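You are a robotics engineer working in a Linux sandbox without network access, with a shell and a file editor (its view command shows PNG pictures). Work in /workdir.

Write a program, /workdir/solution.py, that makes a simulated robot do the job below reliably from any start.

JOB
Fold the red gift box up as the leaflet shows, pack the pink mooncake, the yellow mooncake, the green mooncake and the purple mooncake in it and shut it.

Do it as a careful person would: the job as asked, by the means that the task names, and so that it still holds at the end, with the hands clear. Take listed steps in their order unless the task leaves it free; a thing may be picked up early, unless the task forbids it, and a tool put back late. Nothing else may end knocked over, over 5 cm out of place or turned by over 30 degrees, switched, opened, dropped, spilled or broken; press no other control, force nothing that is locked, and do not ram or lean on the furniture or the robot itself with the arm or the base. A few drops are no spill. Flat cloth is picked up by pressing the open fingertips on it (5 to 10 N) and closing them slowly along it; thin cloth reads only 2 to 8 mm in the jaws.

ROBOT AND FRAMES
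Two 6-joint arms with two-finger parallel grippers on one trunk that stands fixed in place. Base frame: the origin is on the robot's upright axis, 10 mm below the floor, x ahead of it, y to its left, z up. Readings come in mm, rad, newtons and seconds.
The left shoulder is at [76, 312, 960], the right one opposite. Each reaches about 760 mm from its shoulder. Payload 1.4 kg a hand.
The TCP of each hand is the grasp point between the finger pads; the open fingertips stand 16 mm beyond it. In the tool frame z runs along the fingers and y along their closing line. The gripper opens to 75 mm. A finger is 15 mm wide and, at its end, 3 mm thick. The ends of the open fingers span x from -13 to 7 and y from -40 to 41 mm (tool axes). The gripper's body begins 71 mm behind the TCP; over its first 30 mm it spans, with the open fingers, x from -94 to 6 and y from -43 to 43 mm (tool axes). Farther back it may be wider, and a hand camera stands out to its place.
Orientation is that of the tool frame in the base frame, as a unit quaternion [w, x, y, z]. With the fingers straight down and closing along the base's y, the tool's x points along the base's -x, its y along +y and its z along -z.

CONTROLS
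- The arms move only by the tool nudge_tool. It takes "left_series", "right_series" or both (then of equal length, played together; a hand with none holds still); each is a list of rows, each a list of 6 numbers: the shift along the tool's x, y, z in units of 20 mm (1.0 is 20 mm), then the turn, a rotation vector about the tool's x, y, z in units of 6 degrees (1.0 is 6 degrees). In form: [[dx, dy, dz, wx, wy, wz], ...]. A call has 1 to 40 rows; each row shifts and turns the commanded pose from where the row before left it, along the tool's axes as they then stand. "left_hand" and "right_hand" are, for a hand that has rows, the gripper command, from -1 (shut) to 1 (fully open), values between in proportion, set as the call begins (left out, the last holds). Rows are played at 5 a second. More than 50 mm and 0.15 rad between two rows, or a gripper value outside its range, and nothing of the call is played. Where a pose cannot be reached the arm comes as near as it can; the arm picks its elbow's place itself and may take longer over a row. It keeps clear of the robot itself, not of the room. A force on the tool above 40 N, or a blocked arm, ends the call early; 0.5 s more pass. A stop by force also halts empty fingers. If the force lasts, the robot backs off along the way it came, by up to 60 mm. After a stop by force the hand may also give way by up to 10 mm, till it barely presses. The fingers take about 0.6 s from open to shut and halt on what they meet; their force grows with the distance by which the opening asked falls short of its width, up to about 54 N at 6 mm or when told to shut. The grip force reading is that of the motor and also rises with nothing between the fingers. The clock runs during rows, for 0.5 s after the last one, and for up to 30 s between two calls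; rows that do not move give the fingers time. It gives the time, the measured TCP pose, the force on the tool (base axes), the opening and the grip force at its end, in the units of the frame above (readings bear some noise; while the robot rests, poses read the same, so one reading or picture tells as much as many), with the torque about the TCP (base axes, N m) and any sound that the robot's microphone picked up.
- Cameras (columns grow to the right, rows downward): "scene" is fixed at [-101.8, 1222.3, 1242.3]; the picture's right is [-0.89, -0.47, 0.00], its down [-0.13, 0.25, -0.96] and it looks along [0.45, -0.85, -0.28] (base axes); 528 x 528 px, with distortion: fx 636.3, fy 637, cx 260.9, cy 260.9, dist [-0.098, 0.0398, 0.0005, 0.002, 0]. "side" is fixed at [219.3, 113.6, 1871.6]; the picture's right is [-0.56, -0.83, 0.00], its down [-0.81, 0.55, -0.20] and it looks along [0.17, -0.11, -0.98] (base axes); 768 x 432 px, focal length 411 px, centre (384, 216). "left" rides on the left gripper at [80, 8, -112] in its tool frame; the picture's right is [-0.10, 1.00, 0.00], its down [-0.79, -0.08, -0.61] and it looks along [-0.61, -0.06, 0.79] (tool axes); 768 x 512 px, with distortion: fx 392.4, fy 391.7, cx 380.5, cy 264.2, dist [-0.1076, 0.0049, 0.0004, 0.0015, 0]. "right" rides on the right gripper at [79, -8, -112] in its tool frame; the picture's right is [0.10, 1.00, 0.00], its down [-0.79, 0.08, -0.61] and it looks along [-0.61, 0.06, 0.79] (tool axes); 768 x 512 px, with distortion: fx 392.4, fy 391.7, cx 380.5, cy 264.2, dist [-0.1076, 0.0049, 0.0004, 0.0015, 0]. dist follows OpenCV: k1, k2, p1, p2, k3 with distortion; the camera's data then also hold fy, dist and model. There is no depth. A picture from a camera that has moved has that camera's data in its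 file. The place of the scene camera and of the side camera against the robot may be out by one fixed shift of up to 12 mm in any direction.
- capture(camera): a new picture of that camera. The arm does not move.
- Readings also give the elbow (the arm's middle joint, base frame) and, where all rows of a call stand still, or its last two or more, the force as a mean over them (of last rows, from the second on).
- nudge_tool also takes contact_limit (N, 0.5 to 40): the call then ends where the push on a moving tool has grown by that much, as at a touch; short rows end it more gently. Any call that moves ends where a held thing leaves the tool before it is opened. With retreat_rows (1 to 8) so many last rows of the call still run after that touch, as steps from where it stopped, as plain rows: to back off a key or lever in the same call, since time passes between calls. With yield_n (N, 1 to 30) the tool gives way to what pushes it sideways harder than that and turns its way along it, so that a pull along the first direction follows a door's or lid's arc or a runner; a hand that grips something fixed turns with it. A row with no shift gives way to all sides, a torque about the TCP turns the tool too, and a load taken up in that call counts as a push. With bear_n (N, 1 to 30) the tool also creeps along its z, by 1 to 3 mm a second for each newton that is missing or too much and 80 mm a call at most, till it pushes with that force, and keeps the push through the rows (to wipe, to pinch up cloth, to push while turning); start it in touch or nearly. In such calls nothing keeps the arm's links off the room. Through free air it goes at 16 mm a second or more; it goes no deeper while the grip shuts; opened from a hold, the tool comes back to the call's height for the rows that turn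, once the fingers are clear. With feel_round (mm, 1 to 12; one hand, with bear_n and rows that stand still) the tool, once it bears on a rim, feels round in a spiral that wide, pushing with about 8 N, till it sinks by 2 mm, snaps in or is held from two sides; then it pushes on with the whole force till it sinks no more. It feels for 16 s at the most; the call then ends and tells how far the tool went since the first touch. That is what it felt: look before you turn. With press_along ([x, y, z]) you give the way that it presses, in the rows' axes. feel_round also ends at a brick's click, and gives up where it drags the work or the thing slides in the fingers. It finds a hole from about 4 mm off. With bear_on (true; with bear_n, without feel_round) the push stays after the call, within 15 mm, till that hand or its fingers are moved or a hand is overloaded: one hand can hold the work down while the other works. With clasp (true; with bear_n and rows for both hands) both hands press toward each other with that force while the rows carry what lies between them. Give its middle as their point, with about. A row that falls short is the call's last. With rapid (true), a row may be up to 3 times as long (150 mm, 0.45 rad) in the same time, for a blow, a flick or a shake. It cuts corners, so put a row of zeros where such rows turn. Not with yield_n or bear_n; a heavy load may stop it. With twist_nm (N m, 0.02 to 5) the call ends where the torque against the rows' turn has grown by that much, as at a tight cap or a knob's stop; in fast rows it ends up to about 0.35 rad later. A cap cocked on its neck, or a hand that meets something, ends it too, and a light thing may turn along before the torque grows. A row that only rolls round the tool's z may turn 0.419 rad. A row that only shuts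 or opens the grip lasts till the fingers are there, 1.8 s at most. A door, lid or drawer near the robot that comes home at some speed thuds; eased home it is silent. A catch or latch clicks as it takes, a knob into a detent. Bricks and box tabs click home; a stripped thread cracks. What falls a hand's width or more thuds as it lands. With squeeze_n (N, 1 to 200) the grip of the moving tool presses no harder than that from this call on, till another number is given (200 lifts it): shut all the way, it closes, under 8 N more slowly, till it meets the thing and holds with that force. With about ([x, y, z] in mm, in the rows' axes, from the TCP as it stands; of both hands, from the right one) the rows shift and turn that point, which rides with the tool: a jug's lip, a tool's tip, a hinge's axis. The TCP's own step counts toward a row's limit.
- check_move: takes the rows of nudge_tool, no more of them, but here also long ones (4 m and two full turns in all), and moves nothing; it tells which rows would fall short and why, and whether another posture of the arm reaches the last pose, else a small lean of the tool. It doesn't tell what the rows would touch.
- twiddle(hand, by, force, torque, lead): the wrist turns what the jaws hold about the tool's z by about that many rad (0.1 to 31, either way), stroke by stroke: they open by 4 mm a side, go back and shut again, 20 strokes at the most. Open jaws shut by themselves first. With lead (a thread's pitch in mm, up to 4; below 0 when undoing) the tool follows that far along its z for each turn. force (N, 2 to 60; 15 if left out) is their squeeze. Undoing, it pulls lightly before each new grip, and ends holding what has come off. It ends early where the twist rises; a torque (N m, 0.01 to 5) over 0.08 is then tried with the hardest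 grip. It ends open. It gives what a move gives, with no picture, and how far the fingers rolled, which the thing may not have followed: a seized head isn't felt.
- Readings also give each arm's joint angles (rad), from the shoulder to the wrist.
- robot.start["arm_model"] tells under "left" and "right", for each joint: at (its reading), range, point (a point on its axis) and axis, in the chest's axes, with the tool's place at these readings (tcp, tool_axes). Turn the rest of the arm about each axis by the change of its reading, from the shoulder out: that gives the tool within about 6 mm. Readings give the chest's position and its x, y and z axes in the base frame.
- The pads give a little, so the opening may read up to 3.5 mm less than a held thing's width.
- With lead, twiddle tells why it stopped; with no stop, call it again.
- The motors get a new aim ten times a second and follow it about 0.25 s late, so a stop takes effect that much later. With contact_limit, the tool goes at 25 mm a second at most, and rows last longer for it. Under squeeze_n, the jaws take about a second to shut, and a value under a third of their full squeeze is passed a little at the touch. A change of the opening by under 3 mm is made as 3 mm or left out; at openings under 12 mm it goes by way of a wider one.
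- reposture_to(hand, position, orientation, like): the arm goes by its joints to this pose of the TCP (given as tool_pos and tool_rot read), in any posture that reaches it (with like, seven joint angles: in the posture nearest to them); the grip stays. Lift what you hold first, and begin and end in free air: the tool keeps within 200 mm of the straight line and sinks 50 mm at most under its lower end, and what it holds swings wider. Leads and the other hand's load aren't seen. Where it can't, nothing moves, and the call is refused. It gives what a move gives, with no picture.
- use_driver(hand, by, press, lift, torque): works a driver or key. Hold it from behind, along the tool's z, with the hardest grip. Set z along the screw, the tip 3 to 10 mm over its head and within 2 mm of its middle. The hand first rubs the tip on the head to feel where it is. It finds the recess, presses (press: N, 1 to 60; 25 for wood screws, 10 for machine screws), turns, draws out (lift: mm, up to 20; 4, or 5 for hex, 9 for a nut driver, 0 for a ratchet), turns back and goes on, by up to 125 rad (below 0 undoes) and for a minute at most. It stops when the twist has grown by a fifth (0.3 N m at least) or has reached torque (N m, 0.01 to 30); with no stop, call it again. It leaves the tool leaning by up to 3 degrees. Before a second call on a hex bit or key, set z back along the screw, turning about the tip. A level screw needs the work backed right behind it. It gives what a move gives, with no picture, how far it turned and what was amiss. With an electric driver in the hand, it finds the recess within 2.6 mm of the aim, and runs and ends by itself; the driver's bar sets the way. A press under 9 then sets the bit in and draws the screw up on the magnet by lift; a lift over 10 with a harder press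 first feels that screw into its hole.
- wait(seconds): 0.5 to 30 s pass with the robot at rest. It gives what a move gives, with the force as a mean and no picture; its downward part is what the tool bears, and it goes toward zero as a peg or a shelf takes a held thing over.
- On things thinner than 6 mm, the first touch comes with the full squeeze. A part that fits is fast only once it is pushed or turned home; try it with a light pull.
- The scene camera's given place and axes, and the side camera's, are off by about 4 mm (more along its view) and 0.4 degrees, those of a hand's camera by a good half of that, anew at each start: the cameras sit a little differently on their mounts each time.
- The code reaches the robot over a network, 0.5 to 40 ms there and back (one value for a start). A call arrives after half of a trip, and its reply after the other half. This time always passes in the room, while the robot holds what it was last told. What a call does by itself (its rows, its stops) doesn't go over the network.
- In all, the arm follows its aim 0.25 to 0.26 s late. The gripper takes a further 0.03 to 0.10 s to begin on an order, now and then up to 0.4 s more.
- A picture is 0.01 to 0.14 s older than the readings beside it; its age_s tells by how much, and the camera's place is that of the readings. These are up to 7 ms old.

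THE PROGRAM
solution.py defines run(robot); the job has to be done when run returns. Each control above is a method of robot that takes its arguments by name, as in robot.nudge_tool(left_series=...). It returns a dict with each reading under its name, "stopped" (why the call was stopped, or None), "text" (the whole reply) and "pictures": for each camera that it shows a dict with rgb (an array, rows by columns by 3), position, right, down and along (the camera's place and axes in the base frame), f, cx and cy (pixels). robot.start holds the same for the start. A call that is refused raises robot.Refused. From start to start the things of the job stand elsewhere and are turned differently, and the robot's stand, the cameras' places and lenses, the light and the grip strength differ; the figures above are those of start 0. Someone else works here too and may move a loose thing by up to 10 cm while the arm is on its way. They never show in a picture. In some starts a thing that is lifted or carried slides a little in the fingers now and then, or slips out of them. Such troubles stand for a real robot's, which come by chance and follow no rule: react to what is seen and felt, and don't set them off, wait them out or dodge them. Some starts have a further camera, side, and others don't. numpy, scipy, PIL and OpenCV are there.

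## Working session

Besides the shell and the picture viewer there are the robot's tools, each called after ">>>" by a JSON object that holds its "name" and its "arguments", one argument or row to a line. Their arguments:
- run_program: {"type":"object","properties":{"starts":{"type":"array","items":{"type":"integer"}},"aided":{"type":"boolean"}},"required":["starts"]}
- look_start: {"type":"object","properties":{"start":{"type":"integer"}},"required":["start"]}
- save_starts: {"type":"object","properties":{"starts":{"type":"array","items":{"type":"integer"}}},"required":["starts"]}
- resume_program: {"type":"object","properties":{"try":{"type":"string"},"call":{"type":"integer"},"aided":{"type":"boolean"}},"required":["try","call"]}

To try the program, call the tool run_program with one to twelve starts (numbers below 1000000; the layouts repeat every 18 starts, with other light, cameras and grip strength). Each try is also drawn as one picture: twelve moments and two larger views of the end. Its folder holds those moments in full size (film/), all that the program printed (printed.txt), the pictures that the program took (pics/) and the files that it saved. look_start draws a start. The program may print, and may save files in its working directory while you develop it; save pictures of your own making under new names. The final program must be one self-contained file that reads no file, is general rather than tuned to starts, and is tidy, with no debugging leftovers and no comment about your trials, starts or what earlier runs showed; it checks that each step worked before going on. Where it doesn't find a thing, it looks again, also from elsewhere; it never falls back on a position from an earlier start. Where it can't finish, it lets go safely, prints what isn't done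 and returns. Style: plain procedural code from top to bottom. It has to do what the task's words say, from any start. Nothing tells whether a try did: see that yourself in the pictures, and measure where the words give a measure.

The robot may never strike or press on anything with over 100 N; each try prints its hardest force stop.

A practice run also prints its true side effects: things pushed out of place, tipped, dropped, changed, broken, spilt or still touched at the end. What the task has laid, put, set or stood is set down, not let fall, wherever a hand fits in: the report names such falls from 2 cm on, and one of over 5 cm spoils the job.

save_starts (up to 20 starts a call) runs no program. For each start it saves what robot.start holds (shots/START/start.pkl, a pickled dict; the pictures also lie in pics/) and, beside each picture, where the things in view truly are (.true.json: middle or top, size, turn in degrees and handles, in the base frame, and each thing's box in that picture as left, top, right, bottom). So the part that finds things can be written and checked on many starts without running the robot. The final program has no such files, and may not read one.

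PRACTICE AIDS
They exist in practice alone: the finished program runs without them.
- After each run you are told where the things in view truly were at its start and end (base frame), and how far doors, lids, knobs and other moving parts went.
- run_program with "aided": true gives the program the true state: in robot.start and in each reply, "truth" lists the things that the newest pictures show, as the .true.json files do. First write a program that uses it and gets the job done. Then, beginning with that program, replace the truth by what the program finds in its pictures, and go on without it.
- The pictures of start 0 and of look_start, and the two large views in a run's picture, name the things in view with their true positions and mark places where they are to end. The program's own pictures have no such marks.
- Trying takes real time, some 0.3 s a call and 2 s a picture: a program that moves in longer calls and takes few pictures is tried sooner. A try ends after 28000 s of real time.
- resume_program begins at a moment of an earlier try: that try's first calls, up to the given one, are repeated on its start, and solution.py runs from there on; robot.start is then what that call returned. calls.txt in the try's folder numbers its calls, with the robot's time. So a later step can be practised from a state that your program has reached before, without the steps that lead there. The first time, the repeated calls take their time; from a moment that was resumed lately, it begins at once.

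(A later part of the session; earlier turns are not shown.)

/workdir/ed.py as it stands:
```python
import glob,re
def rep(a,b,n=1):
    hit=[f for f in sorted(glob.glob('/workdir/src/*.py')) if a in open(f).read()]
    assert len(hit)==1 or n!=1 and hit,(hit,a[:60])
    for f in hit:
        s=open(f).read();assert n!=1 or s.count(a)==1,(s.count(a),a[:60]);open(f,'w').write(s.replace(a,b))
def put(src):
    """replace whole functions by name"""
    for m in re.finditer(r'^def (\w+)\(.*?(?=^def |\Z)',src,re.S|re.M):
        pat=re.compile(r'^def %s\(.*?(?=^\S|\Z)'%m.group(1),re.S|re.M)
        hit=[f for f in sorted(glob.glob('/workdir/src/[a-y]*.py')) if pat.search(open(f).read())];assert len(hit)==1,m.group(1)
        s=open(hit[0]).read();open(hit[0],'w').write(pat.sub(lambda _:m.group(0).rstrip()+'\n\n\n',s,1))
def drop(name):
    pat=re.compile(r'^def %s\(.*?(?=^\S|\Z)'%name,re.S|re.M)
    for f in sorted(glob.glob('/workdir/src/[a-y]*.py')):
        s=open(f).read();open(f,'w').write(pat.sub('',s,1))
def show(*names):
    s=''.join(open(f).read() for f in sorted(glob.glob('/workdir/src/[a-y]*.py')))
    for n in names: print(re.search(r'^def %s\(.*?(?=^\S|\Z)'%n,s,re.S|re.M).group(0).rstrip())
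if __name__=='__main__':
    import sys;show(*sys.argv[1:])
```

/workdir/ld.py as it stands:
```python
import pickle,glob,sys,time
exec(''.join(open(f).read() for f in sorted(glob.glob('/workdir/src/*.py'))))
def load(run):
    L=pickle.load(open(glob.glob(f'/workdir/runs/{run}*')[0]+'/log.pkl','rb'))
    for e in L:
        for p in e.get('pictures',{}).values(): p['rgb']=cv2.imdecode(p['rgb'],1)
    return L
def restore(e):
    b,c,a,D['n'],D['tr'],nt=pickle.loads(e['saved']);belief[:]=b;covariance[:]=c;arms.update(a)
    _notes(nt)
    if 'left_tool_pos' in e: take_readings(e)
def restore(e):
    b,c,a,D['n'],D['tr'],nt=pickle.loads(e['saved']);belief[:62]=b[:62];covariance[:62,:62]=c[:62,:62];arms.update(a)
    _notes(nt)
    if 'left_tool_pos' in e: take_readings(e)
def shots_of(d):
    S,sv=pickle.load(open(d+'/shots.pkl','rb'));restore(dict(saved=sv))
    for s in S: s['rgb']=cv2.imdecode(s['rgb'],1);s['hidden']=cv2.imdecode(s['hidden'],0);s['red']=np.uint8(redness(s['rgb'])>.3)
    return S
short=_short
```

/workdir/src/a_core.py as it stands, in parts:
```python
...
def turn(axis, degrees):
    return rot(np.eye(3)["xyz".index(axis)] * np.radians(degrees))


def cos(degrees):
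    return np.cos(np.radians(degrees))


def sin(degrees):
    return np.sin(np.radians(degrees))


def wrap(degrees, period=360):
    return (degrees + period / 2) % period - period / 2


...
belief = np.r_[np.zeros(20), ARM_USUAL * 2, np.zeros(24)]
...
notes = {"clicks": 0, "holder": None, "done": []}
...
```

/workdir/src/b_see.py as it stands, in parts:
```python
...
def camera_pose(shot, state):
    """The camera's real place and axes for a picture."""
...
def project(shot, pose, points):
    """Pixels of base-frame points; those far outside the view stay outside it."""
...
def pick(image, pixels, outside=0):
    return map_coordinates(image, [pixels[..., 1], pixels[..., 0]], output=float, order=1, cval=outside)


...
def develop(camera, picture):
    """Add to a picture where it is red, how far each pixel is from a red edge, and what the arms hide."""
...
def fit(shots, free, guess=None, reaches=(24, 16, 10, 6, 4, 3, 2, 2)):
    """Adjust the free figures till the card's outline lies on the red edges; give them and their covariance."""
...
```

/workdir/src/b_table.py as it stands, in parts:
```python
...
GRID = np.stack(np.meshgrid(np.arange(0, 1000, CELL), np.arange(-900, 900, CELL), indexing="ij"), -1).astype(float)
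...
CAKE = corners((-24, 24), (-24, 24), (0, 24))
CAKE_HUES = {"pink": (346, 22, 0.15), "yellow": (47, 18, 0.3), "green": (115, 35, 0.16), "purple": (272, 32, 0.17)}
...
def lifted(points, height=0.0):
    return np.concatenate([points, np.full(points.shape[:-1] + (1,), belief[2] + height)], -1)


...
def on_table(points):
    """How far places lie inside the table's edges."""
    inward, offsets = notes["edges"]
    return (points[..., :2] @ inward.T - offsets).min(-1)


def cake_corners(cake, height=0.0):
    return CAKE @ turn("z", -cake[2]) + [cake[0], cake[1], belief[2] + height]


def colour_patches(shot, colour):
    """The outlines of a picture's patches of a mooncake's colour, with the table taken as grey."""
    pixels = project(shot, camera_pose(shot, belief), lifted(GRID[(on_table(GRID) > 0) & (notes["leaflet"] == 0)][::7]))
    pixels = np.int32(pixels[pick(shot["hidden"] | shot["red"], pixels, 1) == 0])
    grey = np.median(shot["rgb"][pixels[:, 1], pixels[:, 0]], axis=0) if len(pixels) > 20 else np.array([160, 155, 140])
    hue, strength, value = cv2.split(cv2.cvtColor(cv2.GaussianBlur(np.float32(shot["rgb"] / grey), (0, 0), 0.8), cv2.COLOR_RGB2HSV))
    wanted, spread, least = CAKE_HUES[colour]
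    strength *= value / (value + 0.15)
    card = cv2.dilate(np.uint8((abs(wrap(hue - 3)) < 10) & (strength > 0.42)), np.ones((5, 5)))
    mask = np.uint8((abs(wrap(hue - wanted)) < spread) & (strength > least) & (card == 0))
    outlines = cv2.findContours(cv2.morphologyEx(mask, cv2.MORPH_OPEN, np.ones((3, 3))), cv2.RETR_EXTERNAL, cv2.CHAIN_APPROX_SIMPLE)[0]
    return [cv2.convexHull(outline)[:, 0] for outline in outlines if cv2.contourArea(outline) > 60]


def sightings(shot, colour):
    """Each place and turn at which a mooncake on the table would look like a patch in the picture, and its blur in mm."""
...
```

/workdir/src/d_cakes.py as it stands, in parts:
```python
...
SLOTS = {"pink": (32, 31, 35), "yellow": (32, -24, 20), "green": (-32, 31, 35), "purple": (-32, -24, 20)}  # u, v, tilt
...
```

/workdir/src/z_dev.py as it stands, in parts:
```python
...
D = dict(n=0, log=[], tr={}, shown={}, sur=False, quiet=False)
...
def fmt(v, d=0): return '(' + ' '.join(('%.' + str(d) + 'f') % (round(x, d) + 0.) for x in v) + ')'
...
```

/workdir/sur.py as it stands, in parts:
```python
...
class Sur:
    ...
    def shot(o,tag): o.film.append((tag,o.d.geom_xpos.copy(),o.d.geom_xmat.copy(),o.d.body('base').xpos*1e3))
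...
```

View /workdir/v/m.png

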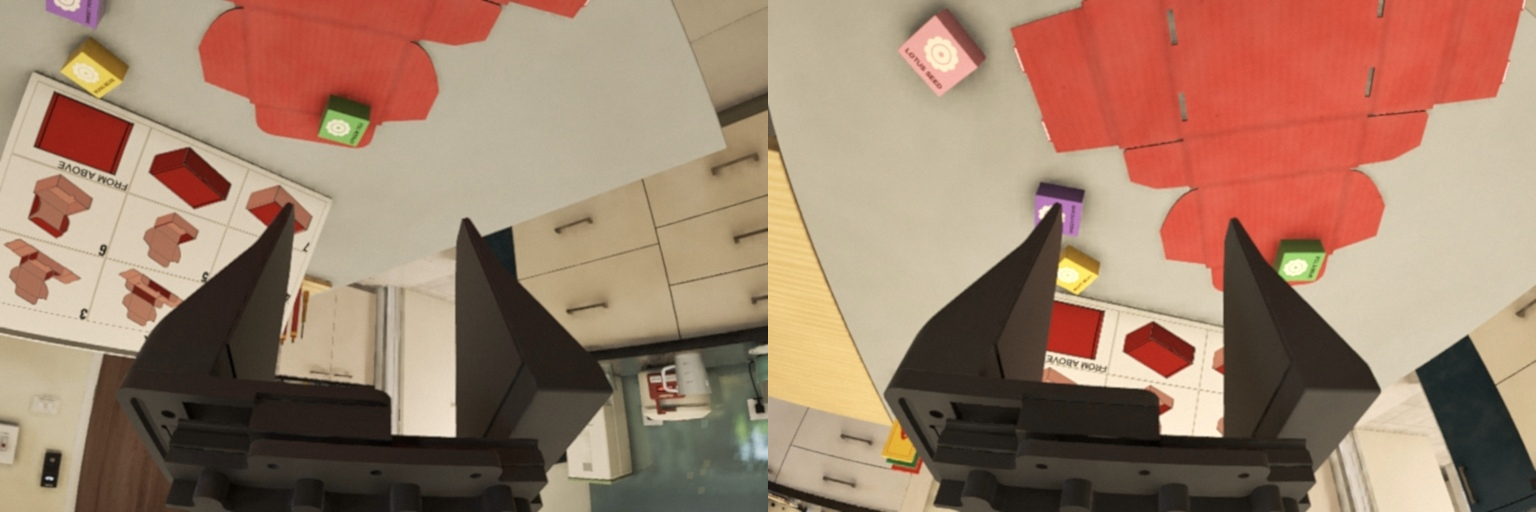

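```bash
cd /workdir && cat > t.py <<'E'
from ed import *
rep('''    outlines = cv2.findContours(cv2.morphologyEx(mask, cv2.MORPH_OPEN, np.ones((3, 3))), cv2.RETR_EXTERNAL, cv2.CHAIN_APPROX_SIMPLE)[0]
''','''    mask = cv2.morphologyEx(mask, cv2.MORPH_OPEN, np.ones((3, 3)))
    mask |= cv2.dilate(mask, cv2.getStructuringElement(cv2.MORPH_ELLIPSE, (5, 5))) & cv2.dilate(card, np.ones((3, 3)))
    outlines = cv2.findContours(mask, cv2.RETR_EXTERNAL, cv2.CHAIN_APPROX_SIMPLE)[0]
''')
E
python3 t.py; cat > t.py <<'E'
from ld import *
L=load('079_start19');ims=[]
_ls=least_squares
for e in L:
    if e['n']>62 and e.get('pictures'):
        restore(e)
        for c,p in e['pictures'].items():
            s=develop(c,p);P=colour_patches(s,'green');pose=camera_pose(s,belief);px=project(s,pose,np.array([573,-287,belief[2]+14]))
            if c in('right','scene') and len(ims)<6:
                print(e['n'],c,sightings(s,'green'))
                M=np.array([[4,0,130-4*px[0]],[0,4,130-4*px[1]]]);im=cv2.warpAffine(p['rgb'],M,(260,260))
                for q in P: cv2.polylines(im,[np.int32(q*4+M[:,2])],1,(0,0,255))
                ims.append(im)
cv2.imwrite('v/m.png',np.hstack(ims)[...,::-1])
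E
python3 t.py | cut -c1-200
```

```text
68 right []
69 scene [(array([ 574.4, -308.4,   74.3]), np.float64(4.256078589507891))]
73 right []
74 scene [(array([ 574.4, -308.6,   74.3]), np.float64(4.217621540375228))]
78 right []
79 scene [(array([ 574.4, -308.3,   74. ]), np.float64(4.206729484830626))]
```

View /workdir/v/m.png

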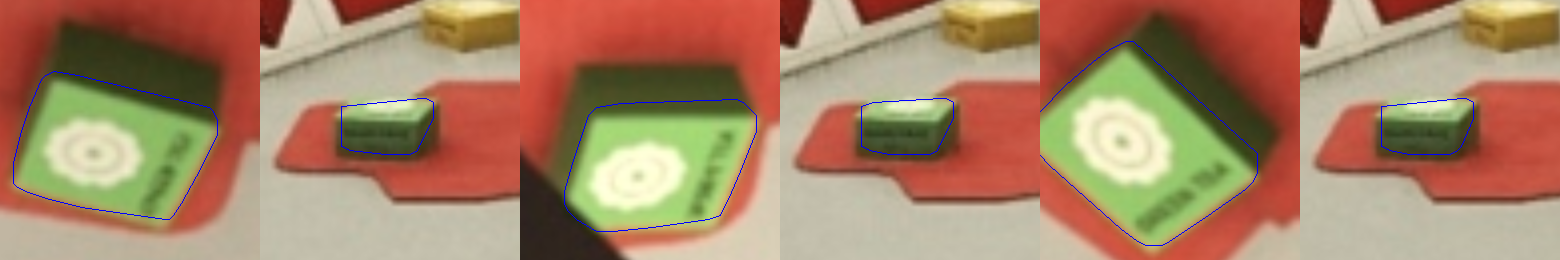

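```bash
cd /workdir && cat > t.py <<'E'
from ed import *
put('''def colour_patches(shot, colour, bright=0.0):
    """The outlines of a picture's patches of a mooncake's colour, or of their bright parts; the table is taken as grey."""
    pixels = project(shot, camera_pose(shot, belief), lifted(GRID[(on_table(GRID) > 0) & (notes["leaflet"] == 0)][::7]))
    pixels = np.int32(pixels[pick(shot["hidden"] | shot["red"], pixels, 1) == 0])
    grey = np.median(shot["rgb"][pixels[:, 1], pixels[:, 0]], axis=0) if len(pixels) > 20 else np.array([160, 155, 140])
    hue, strength, value = cv2.split(cv2.cvtColor(cv2.GaussianBlur(np.float32(shot["rgb"] / grey), (0, 0), 0.8), cv2.COLOR_RGB2HSV))
    wanted, spread, least = CAKE_HUES[colour]
    strength *= value / (value + 0.15)
    card = cv2.dilate(np.uint8((abs(wrap(hue - 3)) < 10) & (strength > 0.42)), np.ones((5, 5)))
    mask = cv2.morphologyEx(np.uint8((abs(wrap(hue - wanted)) < spread) & (strength > least) & (card == 0)), cv2.MORPH_OPEN, np.ones((3, 3)))
    mask &= value >= bright * cv2.dilate(value * mask, np.ones((61, 61)))
    outlines = cv2.findContours(mask, cv2.RETR_EXTERNAL, cv2.CHAIN_APPROX_SIMPLE)[0]
    return [cv2.convexHull(outline)[:, 0] for outline in outlines if cv2.contourArea(outline) > 60]


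def sightings(shot, colour):
    """Each place and turn at which a mooncake, or else its lit top, would look like a patch in the picture, and its blur in mm."""
    pose, found = camera_pose(shot, belief), []
    places = GRID[(on_table(GRID) > 0) & (notes["leaflet"] < 40) & (np.hypot(*GRID.T).T < 900)]
    ways = np.array([cos(np.arange(0, 360, 15)), sin(np.arange(0, 360, 15))])
    for bright, part in ((0, slice(None)), (0.7, slice(1, None, 2))):
        pixels = project(shot, pose, lifted(places, CAKE[part, 2].mean()))
        for outline in [] if found else colour_patches(shot, colour, bright):
            extent = (outline @ ways).max(0)
            place = places[np.linalg.norm(pixels - (outline.min(0) + outline.max(0)) / 2, axis=1).argmin()]

            def misses(cake):
                apart = (project(shot, pose, cake_corners(cake)[part]) @ ways).max(0) - extent
                return apart - np.clip(apart.mean(), -1.5, 1.5)

            size = extent.mean()
            if np.abs(misses([*place, 0])).max() < 0.6 * size:
                best = min((least_squares(misses, [*place, yaw], max_nfev=15) for yaw in (10, 40, 70)), key=lambda fit: fit.cost)
                if best.fun.std() < 0.4 + 0.035 * size and abs(best.fun.mean()) < 0.05 * size:
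                    found.append((best.x, 28 / size * (1 + bright + best.fun.std())))
    return found
''')
rep('''def cake_corners(cake, height=0.0):
    return CAKE @ turn("z", -cake[2]) + [cake[0], cake[1], belief[2] + height]''','''def cake_corners(cake):
    return CAKE @ turn("z", -cake[2]) + [cake[0], cake[1], belief[2]]''')
E
python3 t.py; cat > ck.py <<'E'
# ck.py runs: every sighting against the truth
from ld import *
for r in sys.argv[1:]:
    L=load(r);good=0;bad=[];inbox={}
    for e in L:
        if e['n']>9 and e.get('pictures'):
            restore(e)
            if 'leaflet' not in notes or 'edges' not in notes or e['n']<48: continue
            for c,p in e['pictures'].items():
                s=develop(c,p)
                for col in SLOTS:
                    t=D['tr'].get(col+' mooncake')
                    if not t: continue
                    for x,b in sightings(s,col):
                        d=np.linalg.norm(x[:2]-t['centre'][:2])
                        if d<20: good+=1
                        else: bad.append('%d%s:%s%s b%.1f d%.0f'%(e['n'],c[:2],col[:2],fmt(x[:2]),b,d))
    print(r,good,len(bad),bad[:14])
E
time python3 ck.py 079_start19 079_start21 079_start32 079_start28 | cut -c1-700
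```

```text
079_start19 23 0 []
079_start21 140 1 ['88le:pi(559 -347) b3.6 d22']
079_start32 153 4 ['90le:pi(479 -445) b3.8 d25', '108le:pi(478 -444) b3.6 d26', '123le:pi(479 -448) b3.5 d22', '141le:pi(479 -445) b4.1 d25']
079_start28 168 10 ['83le:pi(441 -419) b3.4 d23', '83le:ye(212 -414) b3.5 d22', '92le:pi(441 -415) b3.6 d26', '92le:ye(212 -414) b3.6 d22', '110le:pi(441 -419) b3.3 d22', '110le:ye(212 -413) b3.6 d23', '125le:pi(442 -416) b3.6 d25', '125le:ye(212 -413) b3.4 d23', '143le:ye(215 -410) b3.5 d26', '320le:ye(213 -413) b3.7 d23']
real	0m48.988s
user	0m49.193s
sys	0m1.004s
```

```bash
cd /workdir && grep -lE "spot .* None" runs/*/out.txt | tr '\n' ' '; echo; grep -E "spot" runs/*/out.txt | awk -F'[][]' '{split($2,a," "); if (a[1]^2+a[2]^2>225) print $0}' | cut -c1-100; for f in runs/0[5-7]*/out.txt; do grep -E "^[0-9]+ (calibra|park|take_ca|stand_b|pack|look_ar) .*(RGB|[GYP]M)=" $f | awk -v f=$f '$1>12{print f, $0}' | sed 's/ [lr](.*)F([^)]*)//' | cut -c1-120; done | head -50; cat runs/079_start19/printed.txt | head; ls runs/079_start19
```

```text
runs/079_start29/out.txt:   spot pink [  1.9 -27.3   0.7]
runs/079_start29/out.txt:   spot pink [  5.2 -37.5   0.1]
runs/064_start2/out.txt 286 take_cag70.0/0 BW=89 FW=89 GM=393,332,758/-173 L=-14 LBE=90 LFE=90 LIW=98 LLW=16 LOW=90 LWT=
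runs/064_start2/out.txt 290 take_cag47.6/7 PM=517,-219,864/-117  
runs/064_start2/out.txt 297 take_cag69.6/0LIM-0.02 L=-12 PM=457,-43,761/-82 RGB=420,-21,747/-83  
runs/064_start2/out.txt 301 take_cag47.6/7 BL=767,77,879/-86 YM=615,-120,863/-147t1  
runs/065_start2/out.txt 302 take_cag47.2/7 YM=612,-121,857/-147  
runs/065_start2/out.txt 316 take_cag47.6/6 GM=400,330,872/-173t2  
runs/065_start2/out.txt 329 take_cag47.6/7 PM=520,342,862/131  
runs/078_start20/out.txt 492 stand_b GM=457,25,752/178 L=54 PM=403,27,752/83 PM=459,-33,752/-89 RGB=425,-3,739/-90 YM=40
runs/078_start20/out.txt 508 stand_b GM=466,27,752/-179 L=54 PM=410,27,752/85 RGB=435,-3,739/-87 YM=412,-35,752/-173  
runs/079_start29/out.txt 60 take_cag70.3/0 PM=406,-245,747/-53  
runs/079_start29/out.txt 62 parkg70.3/0 BL=724,137,868/-83 PM=411,-282,747/-53  
runs/079_start35/out.txt 510 stand_b GM=416,32,765/108 PM=372,13,765/108 PM=435,-27,765/-72 RGB=390,-10,751/-72 TF=60 YM
calls.txt
film
film.png
log.pkl
out.txt
pics
printed.txt
solution.py
```

```bash
cd /workdir && awk '$1>=47 && $1<=70 || /spot|awk/' runs/079_start29/out.txt | head -28 | cut -c1-150; python3 - <<'E'
from ld import *
L=load('079_start19')
for e in L:
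    if e['n'] in (61,): print(e['text'][:500]); print(e['stopped'])
L=load('079_start29')
for e in L:
    if e['n'] in range(55,68):
        print(e['n'],e.get('t'),[t['centre'] for t in e.get('truth') or [] if t['name'].startswith('pink')])
E
```

```text
48 calibra r(-71 31 60)e(-1 0 -2)F(3 -1 0)   
50 calibra r(-162 -47 70)e(0 -2 -4)F(-1 2 0)   
52 calibra r(-205 -97 185)e(-1 1 0)F(0 0 -2)   
54 park r(-477 -150 224)e(2 1 -1)F(0 2 0)   
54 STEP laying the blank ready t=81 GM=264,449,747/153 PM=392,368,747/-93 PM=402,-220,747/-53 RGB=423,29,737/49 YM=518,-167,747/-28
55 stand_b l(-192 153 185)e(-1 2 -1)F(2 2 0) r(-179 -168 185)e(-2 0 -3)F(-2 3 0)   
59 LOOK (37 28 81 100) e(0.0 0.0 0.0)
awkward ['pink', 'yellow']
60 take_ca r(-213 -145 87)e(-1 0 -1)F(0 0 1)g70.3/0 PM=406,-245,747/-53  
   spot pink [  1.9 -27.3   0.7]
62 park r(-477 -150 224)e(4 -4 0)F(0 0 -1)g70.3/0 BL=724,137,868/-83 PM=411,-282,747/-53  
awkward ['pink', 'yellow']
63 take_ca r(-233 -165 87)e(0 1 0)F(1 0 1)g70.3/0   
   spot pink [  5.2 -37.5   0.1]
65 park r(-477 -150 224)e(2 -3 -1)F(1 0 -2)g70.3/0   
awkward ['pink', 'yellow']
66 take_ca r(-258 -193 87)e(2 1 -1)F(1 1 1)g70.3/0   
   spot pink [-0.5  0.4 -1.1]
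68 take_ca r(-245 -195 9)e(0 -1 1)F(0 -1 1)g70.3/0   
69 grip r (0, 4, 2.4) (-245 -197 8) g47.5/6  
70 move_ca r(-189 -331 23)e(-1 1 -1)F(-1 0 0)g47.5/6 PM=551,-330,763/-93  
awkward ['yellow']
   spot yellow [ 0.3 -0.  -0.3]
awkward []
awkward []
awkward []
awkward []
awkward []
t: 106.0
left_tool_pos: [350.7, 118.9, 950.8]
left_tool_rot: [0.265, 0.615, 0.685, -0.288]
left_contact_force: [-0.1, -0.2, -0.6]
left_wrist_torque: [0.02, -0.01, 0.01]
left_finger_gap: 0.0
left_gripper_force: 38.6
left_joint angles: [0.302, 0.072, 0.0, 1.96, 0.799, 0.817, -1.035]
left_elbow: [97.0, 287.8, 1223.0]
right_tool_pos: [532.0, -376.2, 810.1]
right_tool_rot: [0.307, 0.197, 0.929, -0.063]
right_contact_force: [-0.1, -0.2, -0.6]
right_wrist_torque: [0.02, -0.01, 0.01]
right_finger_gap: 1
stopped in row 14 (right hand): the held thing left the tool; the commanded pose is now the measured one
55 88.7 [[402.0, -220.0, 747.0]]
56 None [[402.0, -220.0, 747.0]]
57 None [[402.0, -220.0, 747.0]]
58 None [[402.0, -220.0, 747.0]]
59 None [[402.0, -220.0, 747.0]]
60 93.5 [[406.0, -245.0, 747.0]]
61 None [[407.0, -255.0, 747.0]]
62 95.8 [[411.0, -282.0, 747.0]]
63 99.3 [[411.0, -282.0, 747.0]]
64 None [[411.0, -282.0, 747.0]]
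65 101.6 [[411.0, -282.0, 747.0]]
66 105.2 [[411.0, -282.0, 747.0]]
67 None [[411.0, -282.0, 747.0]]
```

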